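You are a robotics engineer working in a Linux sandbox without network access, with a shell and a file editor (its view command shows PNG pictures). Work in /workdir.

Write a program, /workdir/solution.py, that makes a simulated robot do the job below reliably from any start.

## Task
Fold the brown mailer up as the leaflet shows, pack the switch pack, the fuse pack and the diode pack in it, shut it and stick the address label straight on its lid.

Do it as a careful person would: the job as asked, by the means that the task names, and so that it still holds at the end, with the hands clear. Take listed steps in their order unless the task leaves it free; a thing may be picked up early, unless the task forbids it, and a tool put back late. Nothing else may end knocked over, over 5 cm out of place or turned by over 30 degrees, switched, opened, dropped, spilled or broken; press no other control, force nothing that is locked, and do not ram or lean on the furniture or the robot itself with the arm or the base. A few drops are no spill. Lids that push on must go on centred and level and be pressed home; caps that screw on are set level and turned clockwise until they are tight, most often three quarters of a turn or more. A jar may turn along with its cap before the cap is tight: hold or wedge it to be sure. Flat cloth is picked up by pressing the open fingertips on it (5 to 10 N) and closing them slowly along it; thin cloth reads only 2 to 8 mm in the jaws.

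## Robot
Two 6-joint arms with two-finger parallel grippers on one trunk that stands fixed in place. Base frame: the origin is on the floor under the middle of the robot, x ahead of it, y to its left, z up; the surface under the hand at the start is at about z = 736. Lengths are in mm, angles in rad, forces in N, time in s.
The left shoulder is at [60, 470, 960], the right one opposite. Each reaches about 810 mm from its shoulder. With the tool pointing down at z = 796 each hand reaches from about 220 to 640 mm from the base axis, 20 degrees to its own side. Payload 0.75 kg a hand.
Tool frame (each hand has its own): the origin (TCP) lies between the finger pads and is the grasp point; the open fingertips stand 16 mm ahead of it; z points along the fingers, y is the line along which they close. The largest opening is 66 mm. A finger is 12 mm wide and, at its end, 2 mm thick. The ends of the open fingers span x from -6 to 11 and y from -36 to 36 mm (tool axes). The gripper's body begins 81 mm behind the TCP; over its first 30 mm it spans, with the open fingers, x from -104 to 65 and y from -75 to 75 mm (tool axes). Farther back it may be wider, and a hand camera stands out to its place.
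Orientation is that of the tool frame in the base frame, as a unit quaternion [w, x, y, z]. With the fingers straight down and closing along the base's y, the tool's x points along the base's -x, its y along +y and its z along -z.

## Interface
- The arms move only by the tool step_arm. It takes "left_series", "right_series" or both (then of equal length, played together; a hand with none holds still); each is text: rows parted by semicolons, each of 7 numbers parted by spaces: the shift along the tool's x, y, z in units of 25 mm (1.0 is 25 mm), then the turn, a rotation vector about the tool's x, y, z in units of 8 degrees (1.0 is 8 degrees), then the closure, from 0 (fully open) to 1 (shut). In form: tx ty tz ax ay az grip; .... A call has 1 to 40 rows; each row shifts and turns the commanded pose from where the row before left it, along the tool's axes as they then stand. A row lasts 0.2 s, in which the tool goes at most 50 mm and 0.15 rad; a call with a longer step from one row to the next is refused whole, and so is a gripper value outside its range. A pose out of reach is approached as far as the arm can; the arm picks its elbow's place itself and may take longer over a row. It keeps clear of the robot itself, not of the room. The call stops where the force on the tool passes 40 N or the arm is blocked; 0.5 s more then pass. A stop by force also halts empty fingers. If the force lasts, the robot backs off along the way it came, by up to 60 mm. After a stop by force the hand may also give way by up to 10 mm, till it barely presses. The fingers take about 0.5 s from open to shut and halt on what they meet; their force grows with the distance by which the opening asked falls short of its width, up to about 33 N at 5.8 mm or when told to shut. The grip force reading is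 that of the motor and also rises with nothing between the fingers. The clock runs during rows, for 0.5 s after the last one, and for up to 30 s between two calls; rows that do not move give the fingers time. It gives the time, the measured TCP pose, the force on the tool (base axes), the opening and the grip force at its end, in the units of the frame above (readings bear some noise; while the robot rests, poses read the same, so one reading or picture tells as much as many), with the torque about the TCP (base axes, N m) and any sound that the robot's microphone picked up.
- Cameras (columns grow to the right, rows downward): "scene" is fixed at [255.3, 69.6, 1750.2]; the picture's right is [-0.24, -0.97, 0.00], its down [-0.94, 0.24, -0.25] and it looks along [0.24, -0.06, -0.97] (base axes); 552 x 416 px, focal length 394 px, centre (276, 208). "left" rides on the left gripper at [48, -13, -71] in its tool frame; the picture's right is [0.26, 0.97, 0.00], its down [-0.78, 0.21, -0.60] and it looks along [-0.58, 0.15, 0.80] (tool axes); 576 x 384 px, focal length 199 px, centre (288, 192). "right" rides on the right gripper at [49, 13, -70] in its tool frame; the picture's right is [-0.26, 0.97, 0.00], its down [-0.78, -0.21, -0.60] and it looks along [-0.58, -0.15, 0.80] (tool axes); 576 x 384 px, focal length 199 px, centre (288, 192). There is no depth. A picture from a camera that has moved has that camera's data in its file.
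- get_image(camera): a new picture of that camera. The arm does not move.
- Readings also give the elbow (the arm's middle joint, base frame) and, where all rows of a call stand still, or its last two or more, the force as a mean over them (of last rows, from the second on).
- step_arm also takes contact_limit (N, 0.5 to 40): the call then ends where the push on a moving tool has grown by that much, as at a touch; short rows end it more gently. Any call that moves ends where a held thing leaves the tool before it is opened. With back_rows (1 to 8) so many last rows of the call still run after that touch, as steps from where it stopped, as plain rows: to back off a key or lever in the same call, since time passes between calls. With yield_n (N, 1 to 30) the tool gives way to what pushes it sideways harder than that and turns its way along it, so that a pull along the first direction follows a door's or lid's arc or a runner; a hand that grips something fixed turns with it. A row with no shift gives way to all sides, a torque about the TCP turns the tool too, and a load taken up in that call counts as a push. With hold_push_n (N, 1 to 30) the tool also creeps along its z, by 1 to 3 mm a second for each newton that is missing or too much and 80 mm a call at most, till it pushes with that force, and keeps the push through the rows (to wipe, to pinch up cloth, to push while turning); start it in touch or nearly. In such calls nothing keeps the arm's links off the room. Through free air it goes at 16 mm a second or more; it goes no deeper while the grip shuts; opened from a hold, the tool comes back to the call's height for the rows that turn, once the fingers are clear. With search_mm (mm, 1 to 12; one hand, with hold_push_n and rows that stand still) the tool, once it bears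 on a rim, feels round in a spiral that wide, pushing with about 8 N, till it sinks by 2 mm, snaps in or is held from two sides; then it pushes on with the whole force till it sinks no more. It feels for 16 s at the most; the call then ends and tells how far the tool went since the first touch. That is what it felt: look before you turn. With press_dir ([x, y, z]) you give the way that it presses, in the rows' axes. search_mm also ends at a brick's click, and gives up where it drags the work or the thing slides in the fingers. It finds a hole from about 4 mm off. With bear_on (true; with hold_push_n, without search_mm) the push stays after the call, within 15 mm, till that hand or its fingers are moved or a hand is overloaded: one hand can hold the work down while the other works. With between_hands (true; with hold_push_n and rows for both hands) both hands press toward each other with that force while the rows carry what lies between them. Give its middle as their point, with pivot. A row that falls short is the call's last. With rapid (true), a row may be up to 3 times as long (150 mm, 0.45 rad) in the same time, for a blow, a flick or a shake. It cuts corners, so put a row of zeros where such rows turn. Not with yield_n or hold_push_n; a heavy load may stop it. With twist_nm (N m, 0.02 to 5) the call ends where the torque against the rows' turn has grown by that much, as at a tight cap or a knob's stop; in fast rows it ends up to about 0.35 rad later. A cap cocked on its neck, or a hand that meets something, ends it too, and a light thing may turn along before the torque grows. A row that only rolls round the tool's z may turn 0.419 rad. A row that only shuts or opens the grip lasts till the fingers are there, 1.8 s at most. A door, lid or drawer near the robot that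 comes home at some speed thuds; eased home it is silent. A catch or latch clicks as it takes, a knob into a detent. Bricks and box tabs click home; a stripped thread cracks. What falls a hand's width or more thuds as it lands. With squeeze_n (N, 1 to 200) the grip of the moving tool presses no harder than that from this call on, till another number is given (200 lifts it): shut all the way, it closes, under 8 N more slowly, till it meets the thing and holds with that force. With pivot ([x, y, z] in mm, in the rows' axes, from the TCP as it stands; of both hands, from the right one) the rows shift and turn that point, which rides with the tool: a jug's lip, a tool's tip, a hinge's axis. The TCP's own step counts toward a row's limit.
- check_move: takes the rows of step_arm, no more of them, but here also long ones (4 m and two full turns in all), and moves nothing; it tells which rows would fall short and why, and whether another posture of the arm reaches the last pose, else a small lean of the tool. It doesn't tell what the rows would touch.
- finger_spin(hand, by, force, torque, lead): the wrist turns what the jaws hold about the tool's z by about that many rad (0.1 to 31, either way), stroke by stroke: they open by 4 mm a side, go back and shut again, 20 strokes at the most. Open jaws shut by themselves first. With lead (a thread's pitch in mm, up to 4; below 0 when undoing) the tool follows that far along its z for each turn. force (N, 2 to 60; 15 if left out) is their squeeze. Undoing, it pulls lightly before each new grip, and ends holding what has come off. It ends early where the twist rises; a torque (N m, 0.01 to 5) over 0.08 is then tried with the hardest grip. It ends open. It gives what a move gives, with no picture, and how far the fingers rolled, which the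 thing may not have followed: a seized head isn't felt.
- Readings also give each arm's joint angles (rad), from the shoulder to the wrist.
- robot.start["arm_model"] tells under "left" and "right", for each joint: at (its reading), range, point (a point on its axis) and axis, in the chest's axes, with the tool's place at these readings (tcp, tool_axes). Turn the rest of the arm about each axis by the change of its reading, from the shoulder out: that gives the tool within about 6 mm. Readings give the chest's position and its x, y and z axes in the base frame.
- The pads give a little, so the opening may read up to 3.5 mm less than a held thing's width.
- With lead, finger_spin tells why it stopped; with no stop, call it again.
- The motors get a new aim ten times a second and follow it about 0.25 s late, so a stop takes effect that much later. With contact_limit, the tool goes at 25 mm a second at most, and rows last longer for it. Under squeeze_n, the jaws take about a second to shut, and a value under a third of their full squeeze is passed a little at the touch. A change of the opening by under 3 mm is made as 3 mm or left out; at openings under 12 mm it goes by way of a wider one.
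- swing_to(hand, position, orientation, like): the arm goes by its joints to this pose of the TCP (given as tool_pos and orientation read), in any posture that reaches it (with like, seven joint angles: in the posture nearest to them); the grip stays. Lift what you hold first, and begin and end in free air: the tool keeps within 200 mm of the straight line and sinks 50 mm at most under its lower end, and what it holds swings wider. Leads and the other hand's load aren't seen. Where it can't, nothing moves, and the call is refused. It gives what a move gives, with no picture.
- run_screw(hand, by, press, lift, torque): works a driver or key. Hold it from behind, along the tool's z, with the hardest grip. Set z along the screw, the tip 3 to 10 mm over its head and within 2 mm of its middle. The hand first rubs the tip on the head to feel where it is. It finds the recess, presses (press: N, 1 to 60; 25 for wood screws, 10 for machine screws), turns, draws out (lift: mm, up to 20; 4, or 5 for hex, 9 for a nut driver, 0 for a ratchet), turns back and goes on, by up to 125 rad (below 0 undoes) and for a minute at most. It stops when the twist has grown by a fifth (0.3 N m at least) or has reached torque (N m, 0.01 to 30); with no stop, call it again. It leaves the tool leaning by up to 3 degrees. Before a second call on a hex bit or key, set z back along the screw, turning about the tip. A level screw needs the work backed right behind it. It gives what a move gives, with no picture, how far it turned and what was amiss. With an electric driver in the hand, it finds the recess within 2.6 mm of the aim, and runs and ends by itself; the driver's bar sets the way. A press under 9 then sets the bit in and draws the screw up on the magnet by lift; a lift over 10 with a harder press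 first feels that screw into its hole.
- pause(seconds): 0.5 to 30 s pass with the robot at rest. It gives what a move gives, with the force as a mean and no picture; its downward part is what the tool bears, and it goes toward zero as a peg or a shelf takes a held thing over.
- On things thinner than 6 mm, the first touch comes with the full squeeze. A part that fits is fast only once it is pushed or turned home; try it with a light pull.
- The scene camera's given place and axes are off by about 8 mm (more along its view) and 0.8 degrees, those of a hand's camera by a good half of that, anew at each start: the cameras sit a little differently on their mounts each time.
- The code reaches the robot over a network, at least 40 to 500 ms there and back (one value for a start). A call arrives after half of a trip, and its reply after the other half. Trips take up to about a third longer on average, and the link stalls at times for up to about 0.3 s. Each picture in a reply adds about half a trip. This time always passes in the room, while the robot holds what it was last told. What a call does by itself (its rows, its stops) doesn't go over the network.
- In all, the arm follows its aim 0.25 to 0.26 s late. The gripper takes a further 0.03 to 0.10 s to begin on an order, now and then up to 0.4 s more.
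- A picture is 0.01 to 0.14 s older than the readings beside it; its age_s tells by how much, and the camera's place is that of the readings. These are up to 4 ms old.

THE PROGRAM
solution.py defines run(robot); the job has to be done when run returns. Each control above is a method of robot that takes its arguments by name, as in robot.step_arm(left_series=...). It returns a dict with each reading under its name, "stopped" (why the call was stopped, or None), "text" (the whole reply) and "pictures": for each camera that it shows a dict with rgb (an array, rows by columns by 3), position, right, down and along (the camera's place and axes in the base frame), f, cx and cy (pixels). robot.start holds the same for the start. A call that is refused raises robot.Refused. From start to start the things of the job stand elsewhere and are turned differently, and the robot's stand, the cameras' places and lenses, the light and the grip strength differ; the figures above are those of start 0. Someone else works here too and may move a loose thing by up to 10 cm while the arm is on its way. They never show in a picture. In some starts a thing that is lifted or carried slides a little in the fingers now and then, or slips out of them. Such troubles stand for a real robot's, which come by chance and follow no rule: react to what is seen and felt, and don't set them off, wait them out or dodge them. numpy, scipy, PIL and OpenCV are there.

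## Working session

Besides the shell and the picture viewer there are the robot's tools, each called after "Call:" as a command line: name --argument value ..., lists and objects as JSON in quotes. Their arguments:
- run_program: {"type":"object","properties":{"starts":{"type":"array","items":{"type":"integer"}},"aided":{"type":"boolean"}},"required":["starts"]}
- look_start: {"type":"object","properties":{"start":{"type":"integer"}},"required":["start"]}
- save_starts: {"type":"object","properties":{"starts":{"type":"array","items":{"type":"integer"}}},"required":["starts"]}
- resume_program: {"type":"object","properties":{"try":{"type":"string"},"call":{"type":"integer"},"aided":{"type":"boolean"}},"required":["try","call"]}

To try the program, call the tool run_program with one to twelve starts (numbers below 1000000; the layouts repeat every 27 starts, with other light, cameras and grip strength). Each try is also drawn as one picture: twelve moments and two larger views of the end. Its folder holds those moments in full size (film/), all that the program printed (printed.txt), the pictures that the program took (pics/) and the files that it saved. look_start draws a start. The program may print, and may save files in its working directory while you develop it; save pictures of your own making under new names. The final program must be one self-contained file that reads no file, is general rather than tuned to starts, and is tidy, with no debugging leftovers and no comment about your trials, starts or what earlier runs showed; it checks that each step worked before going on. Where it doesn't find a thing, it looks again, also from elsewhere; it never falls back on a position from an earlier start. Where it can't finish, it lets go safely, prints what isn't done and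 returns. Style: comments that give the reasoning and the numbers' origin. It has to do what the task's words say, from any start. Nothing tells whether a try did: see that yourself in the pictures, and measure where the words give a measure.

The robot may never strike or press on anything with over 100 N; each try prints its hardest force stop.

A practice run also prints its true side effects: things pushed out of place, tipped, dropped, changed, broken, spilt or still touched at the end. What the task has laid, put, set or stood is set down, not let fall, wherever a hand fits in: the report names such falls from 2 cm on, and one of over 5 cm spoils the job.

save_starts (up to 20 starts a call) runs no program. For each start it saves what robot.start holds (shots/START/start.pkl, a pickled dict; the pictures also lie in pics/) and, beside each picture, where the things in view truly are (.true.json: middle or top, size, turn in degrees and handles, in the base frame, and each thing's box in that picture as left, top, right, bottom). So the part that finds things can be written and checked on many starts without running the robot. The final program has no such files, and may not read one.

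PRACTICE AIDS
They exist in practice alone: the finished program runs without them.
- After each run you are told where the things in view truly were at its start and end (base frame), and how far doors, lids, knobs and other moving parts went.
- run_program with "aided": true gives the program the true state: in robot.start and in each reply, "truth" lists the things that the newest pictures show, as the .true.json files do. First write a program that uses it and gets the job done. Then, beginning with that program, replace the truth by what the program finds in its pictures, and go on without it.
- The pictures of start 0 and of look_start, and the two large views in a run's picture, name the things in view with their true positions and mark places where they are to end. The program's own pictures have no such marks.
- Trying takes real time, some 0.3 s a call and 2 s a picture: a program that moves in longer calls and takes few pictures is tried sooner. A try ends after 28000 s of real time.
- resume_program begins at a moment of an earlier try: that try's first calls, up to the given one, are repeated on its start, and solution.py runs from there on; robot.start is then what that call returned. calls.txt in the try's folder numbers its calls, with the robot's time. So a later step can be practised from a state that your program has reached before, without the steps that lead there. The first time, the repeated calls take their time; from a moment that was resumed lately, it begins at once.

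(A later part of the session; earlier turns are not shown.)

```bash
cd /workdir && python3 - <<'E'
import sys; sys.path.insert(0,'/workdir/dev')
from ed import sub
sub('55',"haste=1.0, slide=NO_PUSH, force","haste=1.0, slide_to=np.inf, force")
sub('55',"and its tips slide on the panel.\n    They bear","and its tips slide on the panel\n    until they are slide_to from its hinge.  They bear")
sub('55',"        now = shape.angles[hinge]\n","        now, panel = shape.angles[hinge], PANELS[name]\n        slide = np.outer(np.minimum(slide_to - (ways.spot - panel.hinge) @ panel.outward, 0), panel.outward)\n")
sub('70',"spots_on('lid', 85, (-58","spots_on('lid', (85, 110, 135), (-58")
sub('70',"    stroke = sweeping(shape, 'lid', ways,","    ways = ways._replace(cost=(ways.spot[:, 1] - ways.spot[:, 1].min()) / 25)\n    stroke = sweeping(shape, 'lid', ways,")
sub('70',"slide=-50 * Y","slide_to=35")
E
cat > dev/x_one.py <<'E'
# repeats just the next step(s), with a fine trace; PICS = take both hand pictures every so many rows
exec(open('/workdir/dev/x_job.py').read().split('def main')[0])
exec(open('/workdir/dev/opts.py').read())
def main(robot):
    b=begin(robot,Job)
    if ROWS: fine('perform',ROWS); globals()['_perform']=Handler.perform
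    if PICS and 'MOCK' not in globals():
        play=Rig.play
        def p(s,c):
            for i in range(0,len(c),ROWS):
                play(s,c[i:i+ROWS])
                if len(c)>20 and CALL_ROWS==ROWS: [s.view(a) for a in s.arms]
        Rig.play=lambda s,c: p(s,c) if CALL_ROWS==ROWS else play(s,c)
    for i in range(COUNT):
        st=b.steps_left()
        try: st[0].action() if st[0].action else b.fold(st[0],st[1:])
        except Setback as e: log('SETBACK',e); b.recover()
    save(b,'')
E
echo "ROWS=5; PICS=1; COUNT=1" > dev/opts.py; grep -h engage runs/094_start0/log.txt | sed -n 7,8p;  grep -h engage runs/085_start8/log.txt | grep 146; ./go.sh x_one 094_start0/state_471 | cut -c1-150
```

```text
417 796s engage R@[146,-24,0] az12 el0 r270 f0 L@[-35,-94,2] az-115 el0 r270 f0
471 916s engage L@[146,-24,0] az-0 el0 r270 f0 R@[-102,177,2] az155 el0 r90 f0
267 529s engage R@[146,-24,0] az8 el0 r270 f0 L@[-35,-94,2] az-128 el0 r90 f0
304 607s engage L@[146,0,0] az-16 el0 r270 f0 R@[-102,177,2] az168 el0 r90 f0
416 786s engage R@[-146,20,0] az-152 el0 r90 f0 L@[35,-94,2] az-65 el0 r90 f0
472 917s engage L@[146,-28,0] az-0 el0 r270 f0 R@[-102,177,2] az155 el0 r90 f0
484 952s FOLD 471 roll right side in @472 -> 
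```

Call:
resume_program --try "094_start0" --call 471 --aided true

```text
start 0: the program crashed; ended at 985 s after 64 calls; force stops 0; side effects: none; picture: runs/095_start0/film.png
truly, at the start (base frame, mm): brown mailer middle [406.0, -111.0, 738.0], turned -129.0 degrees; switch pack middle [404.0, 105.0, 744.0], turned 122.0 degrees; brown mailer inside top [410.0, -113.0, 739.0], turned -129.0 degrees; fuse pack middle [424.0, 185.0, 744.0], turned -158.0 degrees; diode pack middle [598.0, 109.0, 744.0], turned -28.0 degrees; address label middle [674.0, 129.0, 812.0], turned -113.0 degrees; brown mailer right front ear middle [279.0, -139.0, 738.0], turned to -0.0 degrees (shut 90.0, open 0.0); brown mailer front wall middle [342.0, -59.0, 738.0], turned to 0.0 degrees (shut 90.0, open 0.0); brown mailer right outer wall middle [334.0, -200.0, 738.0], turned to -0.0 degrees (shut 90.0, open 0.0); brown mailer right wall top middle [312.0, -228.0, 738.0], turned to -0.0 degrees (shut 90.0, open 0.0); brown mailer left front ear middle [407.0, 20.0, 738.0], turned to -0.0 degrees (shut 90.0, open 0.0); brown mailer right inner wall middle [291.0, -254.0, 738.0], turned to -0.0 degrees (shut 90.0, open 0.0); brown mailer right back ear middle [405.0, -242.0, 738.0], turned to 0.0 degrees (shut 90.0, open 0.0); brown mailer back wall middle [471.0, -163.0, 738.0], turned to -0.0 degrees (shut 90.0, open 0.0); brown mailer left outer wall middle [479.0, -21.0, 738.0], turned to -0.0 degrees (shut 90.0, open 0.0); brown mailer left wall top middle [501.0, 6.0, 738.0], turned to -0.0 degrees (shut 90.0, open 0.0)
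truly, at the end (base frame, mm): brown mailer middle [375.0, -79.0, 738.0], turned 88.0 degrees; switch pack middle [403.0, 106.0, 744.0], turned 121.0 degrees; brown mailer inside top [371.0, -79.0, 739.0], turned 88.0 degrees; fuse pack middle [424.0, 185.0, 744.0], turned -158.0 degrees; diode pack middle [598.0, 109.0, 744.0], turned -28.0 degrees; address label middle [674.0, 129.0, 812.0], turned -113.0 degrees; brown mailer right inner wall middle [380.0, 54.0, 823.0], turned to -1.1 degrees (shut 90.0, open 0.0); brown mailer right wall top middle [379.0, 45.0, 790.0], turned to 24.4 degrees (shut 90.0, open 0.0); brown mailer right lid wing middle [306.0, 18.0, 849.0], turned to -1.2 degrees (shut 90.0, open 0.0); brown mailer right front ear middle [413.0, -1.0, 772.0], turned to 89.7 degrees (shut 90.0, open 0.0); brown mailer right outer wall middle [379.0, 24.0, 762.0], turned to 50.6 degrees (shut 90.0, open 0.0); brown mailer right back ear middle [343.0, 4.0, 771.0], turned to 84.8 degrees (shut 90.0, open 0.0); brown mailer left front ear middle [429.0, -184.0, 767.0], turned to -1.3 degrees (shut 90.0, open 0.0); brown mailer left lid wing middle [300.0, -172.0, 849.0], turned to 1.4 degrees (shut 90.0, open 0.0); brown mailer front wall middle [432.0, -82.0, 768.0], turned to 78.0 degrees (shut 90.0, open 0.0); brown mailer tuck flap middle [290.0, -76.0, 925.0], turned to 0.0 degrees (shut 90.0, open 0.0)
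truly, parts that move: brown mailer right front ear turns from 90 (shut) to 0 (open) degrees: -0 at the start, -1.6 to 134.9 on the way, 89.7 at the end; brown mailer front wall turns from 90 (shut) to 0 (open) degrees: 0 at the start, -0.6 to 135.7 on the way, 78 at the end; brown mailer right outer wall turns from 90 (shut) to 0 (open) degrees: -0 at the start, -0 to 90.3 on the way, 50.6 at the end; brown mailer right wall top turns from 90 (shut) to 0 (open) degrees: -0 at the start, -3.3 to 83.8 on the way, 24.4 at the end; brown mailer left front ear turns from 90 (shut) to 0 (open) degrees: -0 at the start, -1.6 to 0.1 on the way, -1.3 at the end; brown mailer right inner wall turns from 90 (shut) to 0 (open) degrees: -0 at the start, -10.6 to 2.7 on the way, -1.1 at the end; brown mailer right back ear turns from 90 (shut) to 0 (open) degrees: 0 at the start, -6.7 to 142.7 on the way, 84.8 at the end; brown mailer back wall turns from 90 (shut) to 0 (open) degrees: -0 at the start, -0 to 139.3 on the way, 79.6 at the end
test
```

```bash
cd /workdir && W=900 ./j.sh; python3 dev/sheet.py 4 0.5 $(ls runs/095_start0/pics/*left.png | sed -n '3,14p')
```

```text
== 095_start0
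530 977s perform lid7 Lw-4|Ro37 Rt59|Lw-1|lid-2 RBe87 Ro25 Rt84 Ri-11 Lw6|Ro71 Rt-2 Ri-6 Lw12|B93 Rt16 Ri-2 Rw-2 Lw8|Ro77 Rt23|Ro81 Rt15|B86 lid3 RFe90 Ro90 Rt-3 Ri-9 Lw5|Rt7 Ri-4|Ro71 Rt33 Ri2|B79 lid9 RBe90 Ro90 Rt11 Ri-8 Lw1|RBe86 Ro77 Rt27 Ri1|Rt21|Ro72 Ri-2|Rt23|lid0 Ro65
471 roll right side in @475 -> B80 Ro51 Rt24
```

View /workdir/v/s.png

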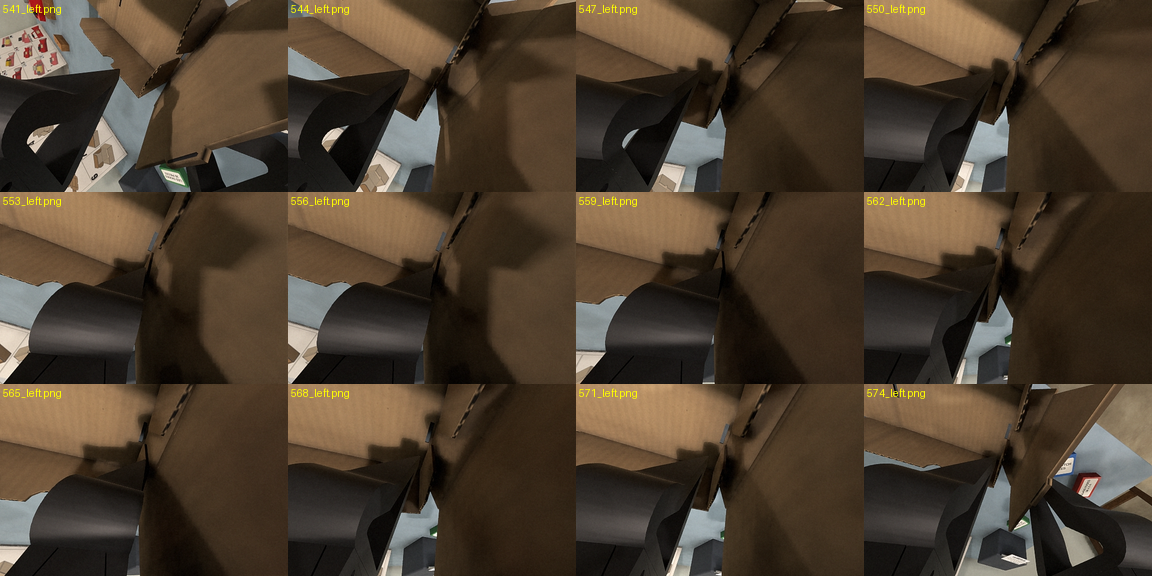

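```bash
cd /workdir && python3 - <<'E'
import sys; sys.path.insert(0,'/workdir/dev')
from ed import sub
sub('70',"""((22, 117, 0), 36, 13, 50), ((45, 96, 0), 35, 15, 54), ((70, 76, 0), 38, 15, 54),
        ((90, 74, 0), 44, 15, 54), ((90, 82, 0), 62, 17, 52),""","""((22, 117, 0), 36, 13, 40), ((45, 96, 0), 35, 15, 42), ((70, 76, 0), 38, 15, 46),
        ((90, 74, 0), 44, 15, 50), ((90, 82, 0), 62, 17, 50),""")
sub('70',"stages = ROLL[2:] if not flat","stages = ROLL[1:] if not flat")
sub('55',"""        near = backed_off(arc[0], 20, 0)
        if arc[0].shape.angles[foot] == 0:
            # The hand comes nearly shut, so that the upper finger meets the flap low down, and near the front, where that is lifted most.
            near = key(stages[0][0], 44, -60, 18)._replace(shape=shape)
""","""        # The hand comes in level and nearly shut, so that the upper finger meets the flap low down and stays outside it.
        near = key(stages[0][0], 44, 0, 18)
        near = near._replace(tool=shift(60 * outward) @ near.tool, shape=shape)
        if arc[0].shape.angles[foot] == 0:
            # Tipping lifts a flat side most near the front.
""")
sub('55',"""    return [pinching(shape, name, spots) for name, spots in grips.items() if shape.slope(name) > 16]""","""    # Friction in its hinge leaves the front wall the more upright, the more it was held so.
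    upright = {'front wall': 88} if shape.angles['front wall'] > 60 else {}
    return [pinching(shape, name, spots, upright=upright) for name, spots in grips.items() if shape.slope(name) > 16]""")
sub('dev/aid.py',"B.mailer.bent(SPY.angles())","B.mailer.bent({k:v*(abs(v)>7) for k,v in SPY.angles().items()})")
E
echo "ROWS=5; PICS=0; COUNT=1" > dev/opts.py; ./go.sh x_one 094_start1/state_215 | cut -c1-150;  ./go.sh x_one 094_start0/state_471 094_start1/state_215 094_start2/state_125 094_start3/state_118 | cut -c1-150
```

```text
220 373s tow R@[-55,-94,2] az-90 el0 r90 f0(480.0,-200.0)/110.0
228 391s drag (500.0,-200.0)/140.0
229 398s engage R@[58,250,0] az105 el15 r90 f20 L@[140,-25,3] az-30 el54 r225 f0
241 450s FOLD 215 fold back wall t D @229 -> 
472 918s engage L@[146,-12,0] az-8 el0 r270 f0 R@[-102,177,2] az155 el0 r90 f0
484 955s FOLD 471 roll right side in @472 -> 
```

```bash
cd /workdir && cat resume.txt && ls src && wc -l src/*.py && cat go.sh j.sh dev/opts.py && ls runs | tail -8
```

```text
cat: resume.txt: No such file or directory
```

```bash
cd /workdir && ls; ls dev; wc -l src/*.py; cat go.sh j.sh dev/opts.py; ls runs | tail -8; cat dev/x_one.py dev/x_job.py
```

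```text
all.sh
build.py
dev
go.sh
j.sh
l.sh
lg.sh
lib.py
mock
pics
runs
shots
solution.py
src
src_ctx6
start0
tru.py
v
__pycache__
aid.py
base.py
cal1.pkl
cal1.py
cal2.py
cal3.py
cal4.pkl
cal4.py
cal5.py
col.py
ed.py
half.npy
hooks.py
lg.py
mkrooms.py
mock.py
mot.py
opts.py
rect0.py
rect1.py
resume.txt
sheet.py
st.py
st2.py
st3.py
st4.py
st5.py
t1.pkl
t1.py
t10.py
t11.py
t12.py
t2.py
t3.py
t4.py
t5.py
t6.py
t7.py
t8.py
t9.py
t_pick.py
t_pick2.py
tr.py
tr2.py
tr3.py
tr4.py
util.py
ways.py
why.py
words.py
x_back.py
x_cal.py
x_creep.py
x_job.py
x_label.py
x_lag.py
x_lid.py
x_lock.py
x_one.py
x_pack.py
x_park.py
x_pry.py
x_scoop.py
x_see.py
x_slow.py
    24 src/00_head.py
    99 src/10_geometry.py
   164 src/20_mailer.py
    92 src/30_kinematics.py
   236 src/35_arms.py
   192 src/40_vision.py
   165 src/50_room.py
   325 src/55_strokes.py
   201 src/58_planning.py
   185 src/60_bench.py
   169 src/65_handling.py
   126 src/70_folding.py
   125 src/75_packing.py
   140 src/80_fetching.py
    77 src/90_job.py
  2320 total
#!/bin/bash
# go.sh tail state : build and dry-run
cd /workdir; [ -n "$2" ] && echo "${@:2}" > dev/resume.txt; python3 build.py dev/aid.py dev/$1.py && python3 dev/mock.py | tail -${N:-14} | cut -c1-200
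#!/bin/bash
# j.sh [run prefix]: terse job logs
cd /workdir/runs; p=${1:-$(ls | tail -1 | cut -c1-3)}; for d in $p*; do echo "== $d"; grep -v -e SAVED -e ' look ' -e ' engage ' -e ' drag ' -e ' tow ' $d/log.txt | sed 's/^[0-9]* [0-9]*s \(FOLD\|DELIVER\) //' | tail -${N:-60} | cut -c1-${W:-130}; done
ROWS=5; PICS=0; COUNT=1
091_start8
092_start8
093_start8
094_start0
094_start1
094_start2
094_start3
095_start0
# repeats just the next step(s), with a fine trace; PICS = take both hand pictures every so many rows
exec(open('/workdir/dev/x_job.py').read().split('def main')[0])
exec(open('/workdir/dev/opts.py').read())
def main(robot):
    b=begin(robot,Job)
    if ROWS: fine('perform',ROWS); globals()['_perform']=Handler.perform
    if PICS and 'MOCK' not in globals():
        play=Rig.play
        def p(s,c):
            for i in range(0,len(c),ROWS):
                play(s,c[i:i+ROWS])
                if len(c)>20 and CALL_ROWS==ROWS: [s.view(a) for a in s.arms]
        Rig.play=lambda s,c: p(s,c) if CALL_ROWS==ROWS else play(s,c)
    for i in range(COUNT):
        st=b.steps_left()
        try: st[0].action() if st[0].action else b.fold(st[0],st[1:])
        except Setback as e: log('SETBACK',e); b.recover()
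    save(b,'')
def tpk(b,n):
    t=SPY.truth['address label' if n=='label' else n]
    return f"{apply(inverse(b.mailer.pose),t['centre']).round().astype(int).tolist()}/{wrap(t['yaw']-yaw_of(b.mailer.pose),180):.0f}/{t.get('tilt',0):.0f}".replace(' ','')
trace(Packer,'pick_up',lambda b,r,n,p:f"{n} {wstr(p)} w{p.arm.reading('gripper_width')}")
trace(Packer,'reposition',lambda b,r,n,w:ps(b.things[n]))
trace(Packer,'find',lambda b,r,n:f'{n} {ps(inverse(b.mailer.pose)@r)} {tpk(b,n)}')
_fold=Job.fold; _deliver=Job.deliver; _perform=Job.perform
def fold(b,step,f):
    save(b,''); A=SPY.angles(); n=SPY.n; t=SPY.t; INFO[:]=[]
    try: _fold(b,step,f)
    finally: log('FOLD',n,step.name.replace('the ',''),*INFO,'->',' '.join(f'{SHORT[k]}{v:.0f}' for k,v in SPY.angles().items() if abs(v-A.get(k,0))>2.5))
def perform(b,*a):
    save(b,''); INFO.append(f'@{SPY.n}'); _perform(b,*a)
def deliver(b,n):
    save(b,''); k=SPY.n; INFO[:]=[]
    try: _deliver(b,n)
    finally: log('DELIVER',k,n,*INFO)
INFO=[]
Job.fold=fold; Job.deliver=deliver; Job.perform=perform
trace(Handler,'drag',lambda b,r,parts,track:INFO.append('dD'[len(parts)-1]))
trace(Handler,'tow',lambda b,r,parts,track:INFO.append('t'))
def print(*a,file=None):
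    import builtins
    builtins.print(*a,file=file) if file or not str(a[:1]).startswith("('While") else log('SETBACK',str(a[0]).split(': ',1)[-1])
def main(robot):
    b=begin(robot,Job); b.work(); b.park(); log('DONE',f'{time.time()-SPY.t0:.0f}s real')
```

```bash
cd /workdir && cat dev/resume.txt; cat runs/095_start0/log.txt | cut -c1-300 | tail; cat src/90_job.py src/70_folding.py
```

```text
094_start0/state_471 094_start1/state_215 094_start2/state_125 094_start3/state_118
471 917s SAVED 
475 919s look (361.3,-59.7)/90.1 M[363,-61,738]/90/0 F79 B72 RBe85 RFe92 Ro34 Rt52
475 919s engage L@[146,-28,0] az-0 el0 r270 f0 R@[-102,177,2] az155 el0 r90 f0
475 919s SAVED 
530 977s perform lid7 Lw-4|Ro37 Rt59|Lw-1|lid-2 RBe87 Ro25 Rt84 Ri-11 Lw6|Ro71 Rt-2 Ri-6 Lw12|B93 Rt16 Ri-2 Rw-2 Lw8|Ro77 Rt23|Ro81 Rt15|B86 lid3 RFe90 Ro90 Rt-3 Ri-9 Lw5|Rt7 Ri-4|Ro71 Rt33 Ri2|B79 lid9 RBe90 Ro90 Rt11 Ri-8 Lw1|RBe86 Ro77 Rt27 Ri1|Rt21|Ro72 Ri-2|Rt23|lid0 Ro65
535 984s look (372.9,-78.3)/87.8 M[375,-79,738]/88/0 F78 B80 RBe85 RFe90 Ro51 Rt24
535 984s FOLD 471 roll right side in @475 -> B80 Ro51 Rt24
535 984s SAVED 
# ---------------------------------------------------------------------------
# The job
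# ---------------------------------------------------------------------------

# task(shape) is what the hands do, outcome the angles at which the hinges usually come to rest after it,
# done(shape) the test of success, and action how the step is carried out, unless it is a plain stroke.
Step = namedtuple('Step', 'name task outcome done action', defaults=[None])
TRIES = 6


def past(limits):
    """The test whether any of these hinges is bent by more than its limit."""
    return lambda shape: any(shape.angles[name] > limit for name, limit in limits.items())


def tray_steps():
    ears = {name: 30 for name in NAMES if name.endswith('ear')}
    yield Step('tip the blank up', tip_up, {'bottom': 42, 'back wall': 42}, lambda shape: shape.slope('front wall') > 22)
    yield Step('fold the front wall', fold_front_wall, {'bottom': 0, 'front wall': 80}, past({'front wall': 65, **ears}))
    yield Step('fold the back wall', fold_back_wall, {'back wall': 82}, past({'back wall': 68, **ears}))
    for side in SIDES:
        outer, top, inner = side_panels(side)
        back, front = (f'{side} {end} ear' for end in ENDS)
        yield Step(f'fold the {back}', partial(fold_back_ear, side=side), {back: 85}, past({back: 68, outer: 22}))
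        yield Step(f'crease the {top}', partial(crease_top, side=side), {top: 51}, lambda shape, name=inner: shape.slope(name) > 35)
        yield Step(f'fold the {front}', partial(fold_front_ear, side=side), {front: 88}, past({front: 68, outer: 22}))
        if side == 'right':
            yield Step(f'set the {side} side up', partial(roll_side, side=side), side_angles(side, 45, 75, 0), past({outer: 22}))
        yield Step(f'roll the {side} side in', partial(roll_side, side=side),
                   dict.fromkeys((outer, top, inner, back, front, 'back wall', 'front wall'), 90), partial(Mailer.locked, side=side))


def lid_steps():
    for side in SIDES:
        wing = f'{side} wing'
        yield Step(f'fold the {wing}', partial(fold_wing, side=side), {wing: 93}, past({wing: 85, 'lid': 60}))
    yield Step('crease the tuck flap', crease_tuck, {'tuck': 45}, past({'tuck': 30}))
    yield Step('shut the lid', shut_lid, {'lid': 90, 'tuck': 90}, lambda shape: shape.shut)


class Job(Packer):
    def steps_left(self):
        steps = [*tray_steps(), *(self.carrying(f'pack the {name}', name) for name in PACK_PLACES),
                 *lid_steps(), self.carrying('stick the label on', 'label')]
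        return [step for step in steps if not step.done(self.mailer)]

    def carrying(self, title, name):
        return Step(title, partial(self.errand, name=name), {}, lambda shape: name in self.delivered, partial(self.deliver, name))

    def fold(self, step, following):
        def later(shape):
            for other in following:
                yield other.task(shape)
                shape = shape.bent(other.outcome)

        task = step.task(self.shape)
        # Neither the tipped blank nor the shut box is easy to move, so the step after these is provided for at once.
        parts = self.engage(task, later(self.shape.bent(step.outcome)), together=step.task in (tip_up, shut_lid))
        self.perform(parts, task.lift)
        self.mailer = self.mailer.bent(step.outcome)
        self.inspect(list(step.outcome))

    def work(self):
        tries = Counter()
        while steps := self.steps_left():
            step = steps[0]
            tries[step.name] += 1
            if tries[step.name] > TRIES:
                raise GiveUp(f'{TRIES} tries to {step.name} have failed')
            try:
                if step.action:
                    step.action()
                else:
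                    self.fold(step, steps[1:])
            except Setback as trouble:
                print(f'While trying to {step.name}: {trouble}.')
                self.recover()
# ---------------------------------------------------------------------------
# The folds
# ---------------------------------------------------------------------------

UPPER_ROLLS = (90, 135, 180, 225, 270)


def on_card(xs, ys):
    return [(sign * x, y, CARD) for sign in BOTH for x in xs for y in ys]


def out_of_line(across, limit):
    """A push that is far to one side of the hold spins the blank or twists it up."""
    return lambda a, b: ((a - b) @ across / limit) ** 4


def tip_up(shape):
    """With the back wall held down, all that lies before it is one long lever."""
    first, last = ({'bottom': angle, 'back wall': angle, 'front wall': 8} for angle in (32, 92))
    return Task([raising(shape, 'front wall', (-50, -25, 25, 50), first, 1.8, 9, [last]),
                 pressing(shape, on_card((10, 35, 60), (70, 78)), [last], -18 * Z - 4 * Y)], out_of_line(X, 45))


# A crease springs back by nearly half, so a wall is folded until its ears meet the sides, and held there.
WALL_CREASE = 138


def fold_front_wall(shape):
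    """Take the front wall while the blank is tipped up, set the bottom down and bend the wall against the table."""
    goals = {'bottom': 0, 'front wall': max(shape.slope('front wall'), 55)}, {'front wall': WALL_CREASE}, {'front wall': 88}
    return Task([pinching(shape, 'front wall', spots_on('front wall', 42, (-55, -28, 28, 55), MID), goals, 12, carried_by('back wall'))])


def fold_back_wall(shape):
    """The finger starts high on the lid and slides toward its hinge, so as not to break that one."""
    ways = all_ways(spots_on('lid', (85, 110, 135), (-58, -25, 25, 58)), np.arange(30, 151, 15), (15, 22, 30, 42),
                    UPPER_ROLLS, follows=(20, 36, 52, 68))
    ways = ways._replace(cost=(ways.spot[:, 1] - ways.spot[:, 1].min()) / 25)
    stroke = sweeping(shape, 'lid', ways, 'back wall', WALL_CREASE + 5, 20, 85, ['front wall'], slide_to=35, force=3)
    holder = pressing(shape, on_card([140], (-25, 0, 25)), [{'back wall': a} for a in (120, 145)], 3 * Y - 20 * Z)
    return Task([stroke, holder], out_of_line(X, 90))


def holding_front(shape, side, places=(-28, -45, -62), slope=91, toward=0.0):
    """A pinch on the front wall, at one of these distances from its middle toward the side that is worked on."""
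    spots = [(SIDES[side] * x, -94, MID) for x in places]
    return pinching(shape, 'front wall', spots, push=toward * SIDES[side] * X - 12 * Z, upright={'front wall': slope})


EAR_CREASE = 146


def fold_back_ear(shape, side):
    """The wing stands over this ear, so the hand comes from the side and soon ducks in front of the wing.
    It pushes low down, where it hardly bends the wall."""
    name, sx = f'{side} back ear', SIDES[side]
    ways = all_ways([(118 * sx, 69, 0)], 90 - sx * np.array([60, 70, 80, 90]), (35, 40, 45, 50, 56), ALL_ROUND, follows=(15, 25, 35, 45))
    return Task([sweeping(shape, name, ways, name, EAR_CREASE, 10, 82, [name], haste=2.7, variants=[{'back wall': 92}]),
                 holding_front(shape, side)])


def fold_front_ear(shape, side):
    """This ear is open from above, so the flank of the fingers can push its top edge round."""
    name = f'{side} front ear'
    ways = all_ways([(114 * SIDES[side], -104.5, 0)], ALL_ROUND[::2], (66, 78), ALL_ROUND[::2])
    return Task([sweeping(shape.bent({'front wall': 91}), name, ways, name, EAR_CREASE, 6, 84, [name, f'{side} back ear'], heel=16),
                 holding_front(shape, side)])


def side_panels(side):
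    return [f'{side} {part}' for part in ('outer wall', 'wall top', 'inner wall')]


def side_angles(side, *angles):
    return dict(zip(side_panels(side), angles))


def crease_top(shape, side):
    """Of the two creases at a side's top, the outer one has to be the softer, or the tab stays above its slot.
    It is broken while the front ear still sticks out and keeps the outer wall flat."""
    _, top, inner = side_panels(side)
    return Task([scooping(shape, inner, SIDES[side] * np.array([20, 30]), top, 122, 50),
                 holding_front(shape, side, (20, 35, -20), 85, 2)], lift=TIPPING)


def holding_back(shape, side):
    """A pinch on the far wing, which keeps the back wall upright."""
    wing = f'{opposite(side)} wing'
    return pinching(shape, wing, spots_on(wing, 30, SIDES[side] * np.array([4, 14]), MID), push=-5 * Z,
                    upright={'back wall': 87, 'lid': shape.angles['lid'] + 2})


ROLL = (((0, 134, 0), 37, 8, 48), ((22, 117, 0), 36, 13, 40), ((45, 96, 0), 35, 15, 42), ((70, 76, 0), 38, 15, 46),
        ((90, 74, 0), 44, 15, 50), ((90, 82, 0), 62, 17, 50), ((90, 92, 14), 78, 22, 50), ((90, 92, 38), 90, 31, 45),
        ((90, 92, 58), 90, 43, 34), ((90, 85, 80), 90, 48, 23), ((90, 90, 90), 88, 48, 10))


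def roll_side(shape, side):
    """The ears fit under a side's top only while the walls are upright, and the back wall sinks under the lid's weight.
    So the first side is only set up at first, and rolled in when the other hand is free to hold that wall."""
    flat, first = shape.angles[f'{side} outer wall'] < 22, not shape.locked(opposite(side))
    stages = ROLL[1:] if not flat else ROLL[:5] + ROLL[3:1:-1] if first else ROLL
    holder = holding_back(shape, side) if first and not flat else holding_front(shape, side, (-20, -35, -50), 86, 2)
    return Task([rolling(holder.keys[2].shape, side_panels(side), range(-28, 29, 4), stages), holder], lift=TIPPING * flat)


def fold_wing(shape, side):
    """A wing goes into the box only if it stands square, and for that it has to be doubled right over."""
    name = f'{side} wing'
    ways = astride(name, spots_on(name, 40, [SIDES[side] * -6]), SIDES[side] * np.arange(0, 51, 10), [40], finger=1)
    # Until the finger pushes along the lid, that gives way, and the box tips a little; 20 degrees stand for both.
    goals = {name: shape.angles[name] + 14, 'lid': 20}, {name: 100, 'lid': 14}, {name: 160, 'lid': shape.angles['lid']}
    return Task([doubling(shape, name, ways, goals, 3.0), holding_front(shape, side, (20, -28, -55), 89)])


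def crease_tuck(shape):
    """The tuck flap is only started, so that it keeps its spring and holds the lid shut."""
    return Task([pinching(shape, 'tuck', spots_on('tuck', 36, (-30, 0, 30), MID), ({'tuck': 100}, {'tuck': 55}), 2)])


def shut_lid(shape):
    """Bent square, the tuck flap would come down on the front wall; it clears that from 107 degrees on."""
    lid, tuck = shape.angles['lid'], shape.angles['tuck']
    stages = [(lid, angle) for angle in np.linspace(tuck, 120, 5)] + [(angle, 120) for angle in np.linspace(lid, 64, 6)[1:]]
    tops = [(sx * 80.5, y, 66.5) for sx in BOTH for y in (-30, -10, 10)]
    return Task([shutting(shape, stages), pressing(shape, tops, [{'lid': a} for a in (30, 60, 90)], -14 * Z)])
```

Call:
resume_program --try "094_start0" --call 471 --aided true

```text
start 0: the program crashed; ended at 980 s after 41 calls; force stops 0; side effects: none; picture: runs/096_start0/film.png
truly, at the start (base frame, mm): brown mailer middle [406.0, -111.0, 738.0], turned -129.0 degrees; switch pack middle [404.0, 105.0, 744.0], turned 122.0 degrees; brown mailer inside top [410.0, -113.0, 739.0], turned -129.0 degrees; fuse pack middle [424.0, 185.0, 744.0], turned -158.0 degrees; diode pack middle [598.0, 109.0, 744.0], turned -28.0 degrees; address label middle [674.0, 129.0, 812.0], turned -113.0 degrees; brown mailer right front ear middle [279.0, -139.0, 738.0], turned to -0.0 degrees (shut 90.0, open 0.0); brown mailer front wall middle [342.0, -59.0, 738.0], turned to 0.0 degrees (shut 90.0, open 0.0); brown mailer right outer wall middle [334.0, -200.0, 738.0], turned to -0.0 degrees (shut 90.0, open 0.0); brown mailer right wall top middle [312.0, -228.0, 738.0], turned to -0.0 degrees (shut 90.0, open 0.0); brown mailer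 left front ear middle [407.0, 20.0, 738.0], turned to -0.0 degrees (shut 90.0, open 0.0); brown mailer right inner wall middle [291.0, -254.0, 738.0], turned to -0.0 degrees (shut 90.0, open 0.0); brown mailer right back ear middle [405.0, -242.0, 738.0], turned to 0.0 degrees (shut 90.0, open 0.0); brown mailer back wall middle [471.0, -163.0, 738.0], turned to -0.0 degrees (shut 90.0, open 0.0); brown mailer left outer wall middle [479.0, -21.0, 738.0], turned to -0.0 degrees (shut 90.0, open 0.0); brown mailer left wall top middle [501.0, 6.0, 738.0], turned to -0.0 degrees (shut 90.0, open 0.0)
truly, at the end (base frame, mm): brown mailer middle [372.0, -61.0, 738.0], turned 92.0 degrees; switch pack middle [403.0, 106.0, 744.0], turned 121.0 degrees; brown mailer inside top [368.0, -61.0, 739.0], turned 92.0 degrees; fuse pack middle [424.0, 185.0, 744.0], turned -158.0 degrees; diode pack middle [598.0, 109.0, 744.0], turned -28.0 degrees; address label middle [674.0, 129.0, 812.0], turned -113.0 degrees; brown mailer right wall top middle [369.0, 19.0, 802.0], turned to 72.5 degrees (shut 90.0, open 0.0); brown mailer right lid wing middle [301.0, 32.0, 849.0], turned to 0.6 degrees (shut 90.0, open 0.0); brown mailer left front ear middle [431.0, -161.0, 767.0], turned to -1.3 degrees (shut 90.0, open 0.0); brown mailer left lid wing middle [306.0, -158.0, 849.0], turned to -1.4 degrees (shut 90.0, open 0.0); brown mailer right front ear middle [403.0, 21.0, 771.0], turned to 89.5 degrees (shut 90.0, open 0.0); brown mailer right outer wall middle [369.0, 23.0, 770.0], turned to 89.8 degrees (shut 90.0, open 0.0); brown mailer right inner wall middle [369.0, 16.0, 772.0], turned to 106.6 degrees (shut 90.0, open 0.0); brown mailer right back ear middle [335.0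, 18.0, 771.0], turned to 89.5 degrees (shut 90.0, open 0.0); brown mailer front wall middle [428.0, -59.0, 769.0], turned to 81.5 degrees (shut 90.0, open 0.0); brown mailer lid middle [304.0, -63.0, 850.0], turned to 0.2 degrees (shut 90.0, open 0.0)
truly, parts that move: brown mailer right front ear turns from 90 (shut) to 0 (open) degrees: -0 at the start, -0 to 104.4 on the way, 89.5 at the end; brown mailer front wall turns from 90 (shut) to 0 (open) degrees: 0 at the start, 0 to 81.5 on the way, 81.5 at the end; brown mailer right outer wall turns from 90 (shut) to 0 (open) degrees: -0 at the start, -0 to 91.3 on the way, 89.8 at the end; brown mailer right wall top turns from 90 (shut) to 0 (open) degrees: -0 at the start, -0 to 83 on the way, 72.5 at the end; brown mailer left front ear turns from 90 (shut) to 0 (open) degrees: -0 at the start, -1.3 to -0 on the way, -1.3 at the end; brown mailer right inner wall turns from 90 (shut) to 0 (open) degrees: -0 at the start, -0 to 111.1 on the way, 106.6 at the end; brown mailer right back ear turns from 90 (shut) to 0 (open) degrees: 0 at the start, 0 to 97.8 on the way, 89.5 at the end; brown mailer back wall turns from 90 (shut) to 0 (open) degrees: -0 at the start, -0 to 83.8 on the way, 81.6 at the end
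test
```

Call:
resume_program --try "094_start1" --call 215 --aided true

```text
start 1: the program crashed; ended at 484 s after 82 calls; force stops 0; side effects: none; picture: runs/097_start1/film.png
truly, at the start (base frame, mm): brown mailer middle [408.0, -194.0, 744.0], turned -116.0 degrees; switch pack middle [297.0, 167.0, 751.0], turned -8.0 degrees; brown mailer inside top [412.0, -196.0, 746.0], turned -116.0 degrees; fuse pack middle [301.0, -8.0, 751.0], turned -22.0 degrees; diode pack middle [427.0, 106.0, 751.0], turned -116.0 degrees; address label middle [508.0, 169.0, 818.0], turned -57.0 degrees; brown mailer left front ear middle [379.0, -66.0, 744.0], turned to -0.0 degrees (shut 90.0, open 0.0); brown mailer front wall middle [334.0, -158.0, 744.0], turned to 0.0 degrees (shut 90.0, open 0.0); brown mailer right front ear middle [291.0, -251.0, 744.0], turned to -0.0 degrees (shut 90.0, open 0.0); brown mailer left inner wall middle [488.0, -28.0, 744.0], turned to -0.0 degrees (shut 90.0, open 0.0); label feeder middle [558.0, 202.0, 780.0], turned -57.0 degrees; brown mailer left wall top middle [473.0, -59.0, 744.0], turned to -0.0 degrees (shut 90.0, open 0.0); brown mailer right outer wall middle [359.0, -298.0, 744.0], turned to -0.0 degrees (shut 90.0, open 0.0); brown mailer left outer wall middle [458.0, -90.0, 744.0], turned to -0.0 degrees (shut 90.0, open 0.0); brown mailer right wall top middle [344.0, -329.0, 744.0], turned to -0.0 degrees (shut 90.0, open 0.0); brown mailer right inner wall middle [329.0, -360.0, 744.0], turned to -0.0 degrees (shut 90.0, open 0.0)
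truly, at the end (base frame, mm): brown mailer middle [502.0, -200.0, 744.0], turned 138.0 degrees; switch pack middle [297.0, 167.0, 751.0], turned -8.0 degrees; brown mailer inside top [499.0, -203.0, 746.0], turned 138.0 degrees; fuse pack middle [299.0, -7.0, 751.0], turned -27.0 degrees; diode pack middle [427.0, 106.0, 751.0], turned -116.0 degrees; address label middle [508.0, 169.0, 818.0], turned -57.0 degrees; brown mailer tuck flap middle [452.0, -256.0, 934.0], turned to 0.0 degrees (shut 90.0, open 0.0); brown mailer lid middle [458.0, -249.0, 856.0], turned to 1.4 degrees (shut 90.0, open 0.0); brown mailer right lid wing middle [387.0, -186.0, 856.0], turned to 0.6 degrees (shut 90.0, open 0.0); brown mailer right front ear middle [463.0, -90.0, 774.0], turned to -1.2 degrees (shut 90.0, open 0.0); brown mailer back wall middle [465.0, -242.0, 776.0], turned to 82.2 degrees (shut 90.0, open 0.0); brown mailer right back ear middle [388.0, -174.0, 774.0], turned to -0.9 degrees (shut 90.0, open 0.0); brown mailer left lid wing middle [529.0, -313.0, 856.0], turned to 0.1 degrees (shut 90.0, open 0.0); brown mailer right outer wall middle [416.0, -124.0, 744.0], turned to -0.0 degrees (shut 90.0, open 0.0); brown mailer right wall top middle [390.0, -101.0, 744.0], turned to 0.5 degrees (shut 90.0, open 0.0); brown mailer front wall middle [540.0, -158.0, 775.0], turned to 80.8 degrees (shut 90.0, open 0.0)
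truly, parts that move: brown mailer left front ear turns from 90 (shut) to 0 (open) degrees: -0 at the start, -2.9 to -0 on the way, -1.2 at the end; brown mailer front wall turns from 90 (shut) to 0 (open) degrees: 0 at the start, 0 to 136.9 on the way, 80.8 at the end; brown mailer right front ear turns from 90 (shut) to 0 (open) degrees: -0 at the start, -2.9 to -0 on the way, -1.2 at the end; brown mailer left inner wall turns from 90 (shut) to 0 (open) degrees: -0 at the start, -0 to 0.1 on the way, 0.1 at the end; brown mailer left wall top turns from 90 (shut) to 0 (open) degrees: -0 at the start, -0.1 to -0 on the way, -0.1 at the end; brown mailer right outer wall turns from 90 (shut) to 0 (open) degrees: -0 at the start, -0.1 to 1.2 on the way, -0 at the end; brown mailer left outer wall turns from 90 (shut) to 0 (open) degrees: -0 at the start, -0 to 1.4 on the way, 0 at the end; brown mailer right wall top turns from 90 (shut) to 0 (open) degrees: -0 at the start, -0.1 to 0.5 on the way, 0.5 at the end
test
```

Call:
resume_program --try "094_start2" --call 125 --aided true

```text
start 2: the program crashed; ended at 281 s after 54 calls; force stops 0; side effects: none; picture: runs/098_start2/film.png
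truly, at the start (base frame, mm): brown mailer middle [334.0, -116.0, 747.0], turned -86.0 degrees; switch pack middle [418.0, 158.0, 754.0], turned 167.0 degrees; brown mailer inside top [338.0, -116.0, 749.0], turned -86.0 degrees; fuse pack middle [510.0, 154.0, 754.0], turned 154.0 degrees; diode pack middle [340.0, 193.0, 754.0], turned -176.0 degrees; address label middle [586.0, 145.0, 821.0], turned -88.0 degrees; brown mailer back wall middle [417.0, -110.0, 747.0], turned to -0.0 degrees (shut 90.0, open 0.0); brown mailer front wall middle [251.0, -123.0, 747.0], turned to 0.0 degrees (shut 90.0, open 0.0); brown mailer left outer wall middle [325.0, -2.0, 747.0], turned to -0.0 degrees (shut 90.0, open 0.0); brown mailer left back ear middle [407.0, -8.0, 747.0], turned to 0.0 degrees (shut 90.0, open 0.0); brown mailer left front ear middle [244.0, -21.0, 747.0], turned to -0.0 degrees (shut 90.0, open 0.0); brown mailer left wall top middle [322.0, 33.0, 747.0], turned to -0.0 degrees (shut 90.0, open 0.0); brown mailer right outer wall middle [343.0, -231.0, 747.0], turned to -0.0 degrees (shut 90.0, open 0.0); brown mailer right back ear middle [423.0, -212.0, 747.0], turned to 0.0 degrees (shut 90.0, open 0.0); brown mailer right front ear middle [260.0, -225.0, 747.0], turned to -0.0 degrees (shut 90.0, open 0.0); brown mailer lid middle [498.0, -104.0, 747.0], turned to -0.0 degrees (shut 90.0, open 0.0)
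truly, at the end (base frame, mm): brown mailer middle [413.0, -151.0, 780.0], turned 39.0 degrees; switch pack middle [418.0, 158.0, 754.0], turned 167.0 degrees; brown mailer inside top [410.0, -148.0, 779.0], turned 39.0 degrees; fuse pack middle [510.0, 154.0, 754.0], turned 154.0 degrees; diode pack middle [340.0, 193.0, 754.0], turned -176.0 degrees; address label middle [586.0, 145.0, 821.0], turned -88.0 degrees; brown mailer front wall middle [450.0, -198.0, 837.0], turned to 11.2 degrees (shut 90.0, open 0.0); brown mailer left front ear middle [370.0, -261.0, 836.0], turned to -0.0 degrees (shut 90.0, open 0.0); brown mailer lid middle [317.0, -32.0, 747.0], turned to 0.4 degrees (shut 90.0, open 0.0); brown mailer right lid wing middle [391.0, 28.0, 747.0], turned to 0.0 degrees (shut 90.0, open 0.0); brown mailer left outer wall middle [323.0, -223.0, 781.0], turned to 1.1 degrees (shut 90.0, open 0.0); brown mailer right front ear middle [530.0, -133.0, 836.0], turned to 0.0 degrees (shut 90.0, open 0.0); brown mailer back wall middle [368.0, -95.0, 748.0], turned to 38.8 degrees (shut 90.0, open 0.0); brown mailer right back ear middle [449.0, -32.0, 748.0], turned to 0.1 degrees (shut 90.0, open 0.0); brown mailer tuck flap middle [268.0, 29.0, 747.0], turned to 0.0 degrees (shut 90.0, open 0.0); brown mailer left wall top middle [296.0, -244.0, 781.0], turned to 0.2 degrees (shut 90.0, open 0.0)
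truly, parts that move: brown mailer back wall turns from 90 (shut) to 0 (open) degrees: -0 at the start, -0 to 91.2 on the way, 38.8 at the end; brown mailer front wall turns from 90 (shut) to 0 (open) degrees: 0 at the start, 0 to 16.1 on the way, 11.2 at the end; brown mailer left outer wall turns from 90 (shut) to 0 (open) degrees: -0 at the start, -0 to 4.2 on the way, 1.1 at the end; brown mailer left back ear turns from 90 (shut) to 0 (open) degrees: 0 at the start, 0 to 0.1 on the way, 0.1 at the end; brown mailer left front ear turns from 90 (shut) to 0 (open) degrees: -0 at the start, -0 to -0 on the way, -0 at the end; brown mailer left wall top turns from 90 (shut) to 0 (open) degrees: -0 at the start, -0 to 0.2 on the way, 0.2 at the end; brown mailer right outer wall turns from 90 (shut) to 0 (open) degrees: -0 at the start, -0 to 2.2 on the way, 1.1 at the end; brown mailer right back ear turns from 90 (shut) to 0 (open) degrees: 0 at the start, 0 to 0.1 on the way, 0.1 at the end
test
```

Call:
resume_program --try "094_start3" --call 118 --aided true

```text
start 3: the program crashed; ended at 265 s after 38 calls; force stops 0; side effects: none; picture: runs/099_start3/film.png
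truly, at the start (base frame, mm): brown mailer middle [373.0, -90.0, 737.0], turned 127.0 degrees; switch pack middle [294.0, 248.0, 743.0], turned -71.0 degrees; brown mailer inside top [370.0, -92.0, 738.0], turned 127.0 degrees; fuse pack middle [308.0, 144.0, 743.0], turned -93.0 degrees; diode pack middle [429.0, 169.0, 743.0], turned 143.0 degrees; address label middle [493.0, 155.0, 811.0], turned -92.0 degrees; label feeder middle [553.0, 153.0, 773.0], turned -92.0 degrees; brown mailer right outer wall middle [304.0, 2.0, 737.0], turned to -0.0 degrees (shut 90.0, open 0.0); brown mailer right back ear middle [246.0, -57.0, 737.0], turned to 0.0 degrees (shut 90.0, open 0.0); brown mailer right wall top middle [283.0, 30.0, 737.0], turned to -0.0 degrees (shut 90.0, open 0.0); brown mailer right inner wall middle [262.0, 57.0, 737.0], turned to -0.0 degrees (shut 90.0, open 0.0); brown mailer back wall middle [307.0, -140.0, 737.0], turned to -0.0 degrees (shut 90.0, open 0.0); brown mailer right front ear middle [376.0, 41.0, 737.0], turned to -0.0 degrees (shut 90.0, open 0.0); brown mailer right lid wing middle [185.0, -113.0, 737.0], turned to 0.0 degrees (shut 90.0, open 0.0); brown mailer front wall middle [439.0, -40.0, 737.0], turned to 0.0 degrees (shut 90.0, open 0.0); brown mailer lid middle [242.0, -189.0, 737.0], turned to -0.0 degrees (shut 90.0, open 0.0)
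truly, at the end (base frame, mm): brown mailer middle [388.0, -172.0, 770.0], turned 42.0 degrees; switch pack middle [294.0, 248.0, 743.0], turned -71.0 degrees; brown mailer inside top [385.0, -169.0, 768.0], turned 42.0 degrees; fuse pack middle [308.0, 144.0, 743.0], turned -93.0 degrees; diode pack middle [429.0, 169.0, 743.0], turned 143.0 degrees; address label middle [493.0, 155.0, 811.0], turned -92.0 degrees; brown mailer front wall middle [428.0, -217.0, 826.0], turned to 10.7 degrees (shut 90.0, open 0.0); brown mailer right front ear middle [504.0, -148.0, 825.0], turned to 0.0 degrees (shut 90.0, open 0.0); brown mailer lid middle [285.0, -58.0, 737.0], turned to 0.4 degrees (shut 90.0, open 0.0); brown mailer back wall middle [340.0, -119.0, 737.0], turned to 38.6 degrees (shut 90.0, open 0.0); brown mailer right outer wall middle [473.0, -95.0, 770.0], turned to 1.1 degrees (shut 90.0, open 0.0); brown mailer right lid wing middle [356.0, 5.0, 737.0], turned to 0.0 degrees (shut 90.0, open 0.0); brown mailer left front ear middle [351.0, -285.0, 825.0], turned to 0.0 degrees (shut 90.0, open 0.0); brown mailer right wall top middle [499.0, -71.0, 771.0], turned to 0.1 degrees (shut 90.0, open 0.0); brown mailer right back ear middle [417.0, -52.0, 737.0], turned to 0.0 degrees (shut 90.0, open 0.0); brown mailer tuck flap middle [234.0, -1.0, 737.0], turned to 0.0 degrees (shut 90.0, open 0.0)
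truly, parts that move: brown mailer right outer wall turns from 90 (shut) to 0 (open) degrees: -0 at the start, -0 to 4.1 on the way, 1.1 at the end; brown mailer right back ear turns from 90 (shut) to 0 (open) degrees: 0 at the start, 0 to 0 on the way, 0 at the end; brown mailer right wall top turns from 90 (shut) to 0 (open) degrees: -0 at the start, -0 to 0.1 on the way, 0.1 at the end; brown mailer right inner wall turns from 90 (shut) to 0 (open) degrees: -0 at the start, -0 to -0 on the way, -0 at the end; brown mailer back wall turns from 90 (shut) to 0 (open) degrees: -0 at the start, -0 to 90.5 on the way, 38.6 at the end; brown mailer right front ear turns from 90 (shut) to 0 (open) degrees: -0 at the start, -0 to -0 on the way, 0 at the end; brown mailer right lid wing turns from 90 (shut) to 0 (open) degrees: 0 at the start, 0 to 0 on the way, 0 at the end; brown mailer front wall turns from 90 (shut) to 0 (open) degrees: 0 at the start, 0 to 15.2 on the way, 10.7 at the end
test
```

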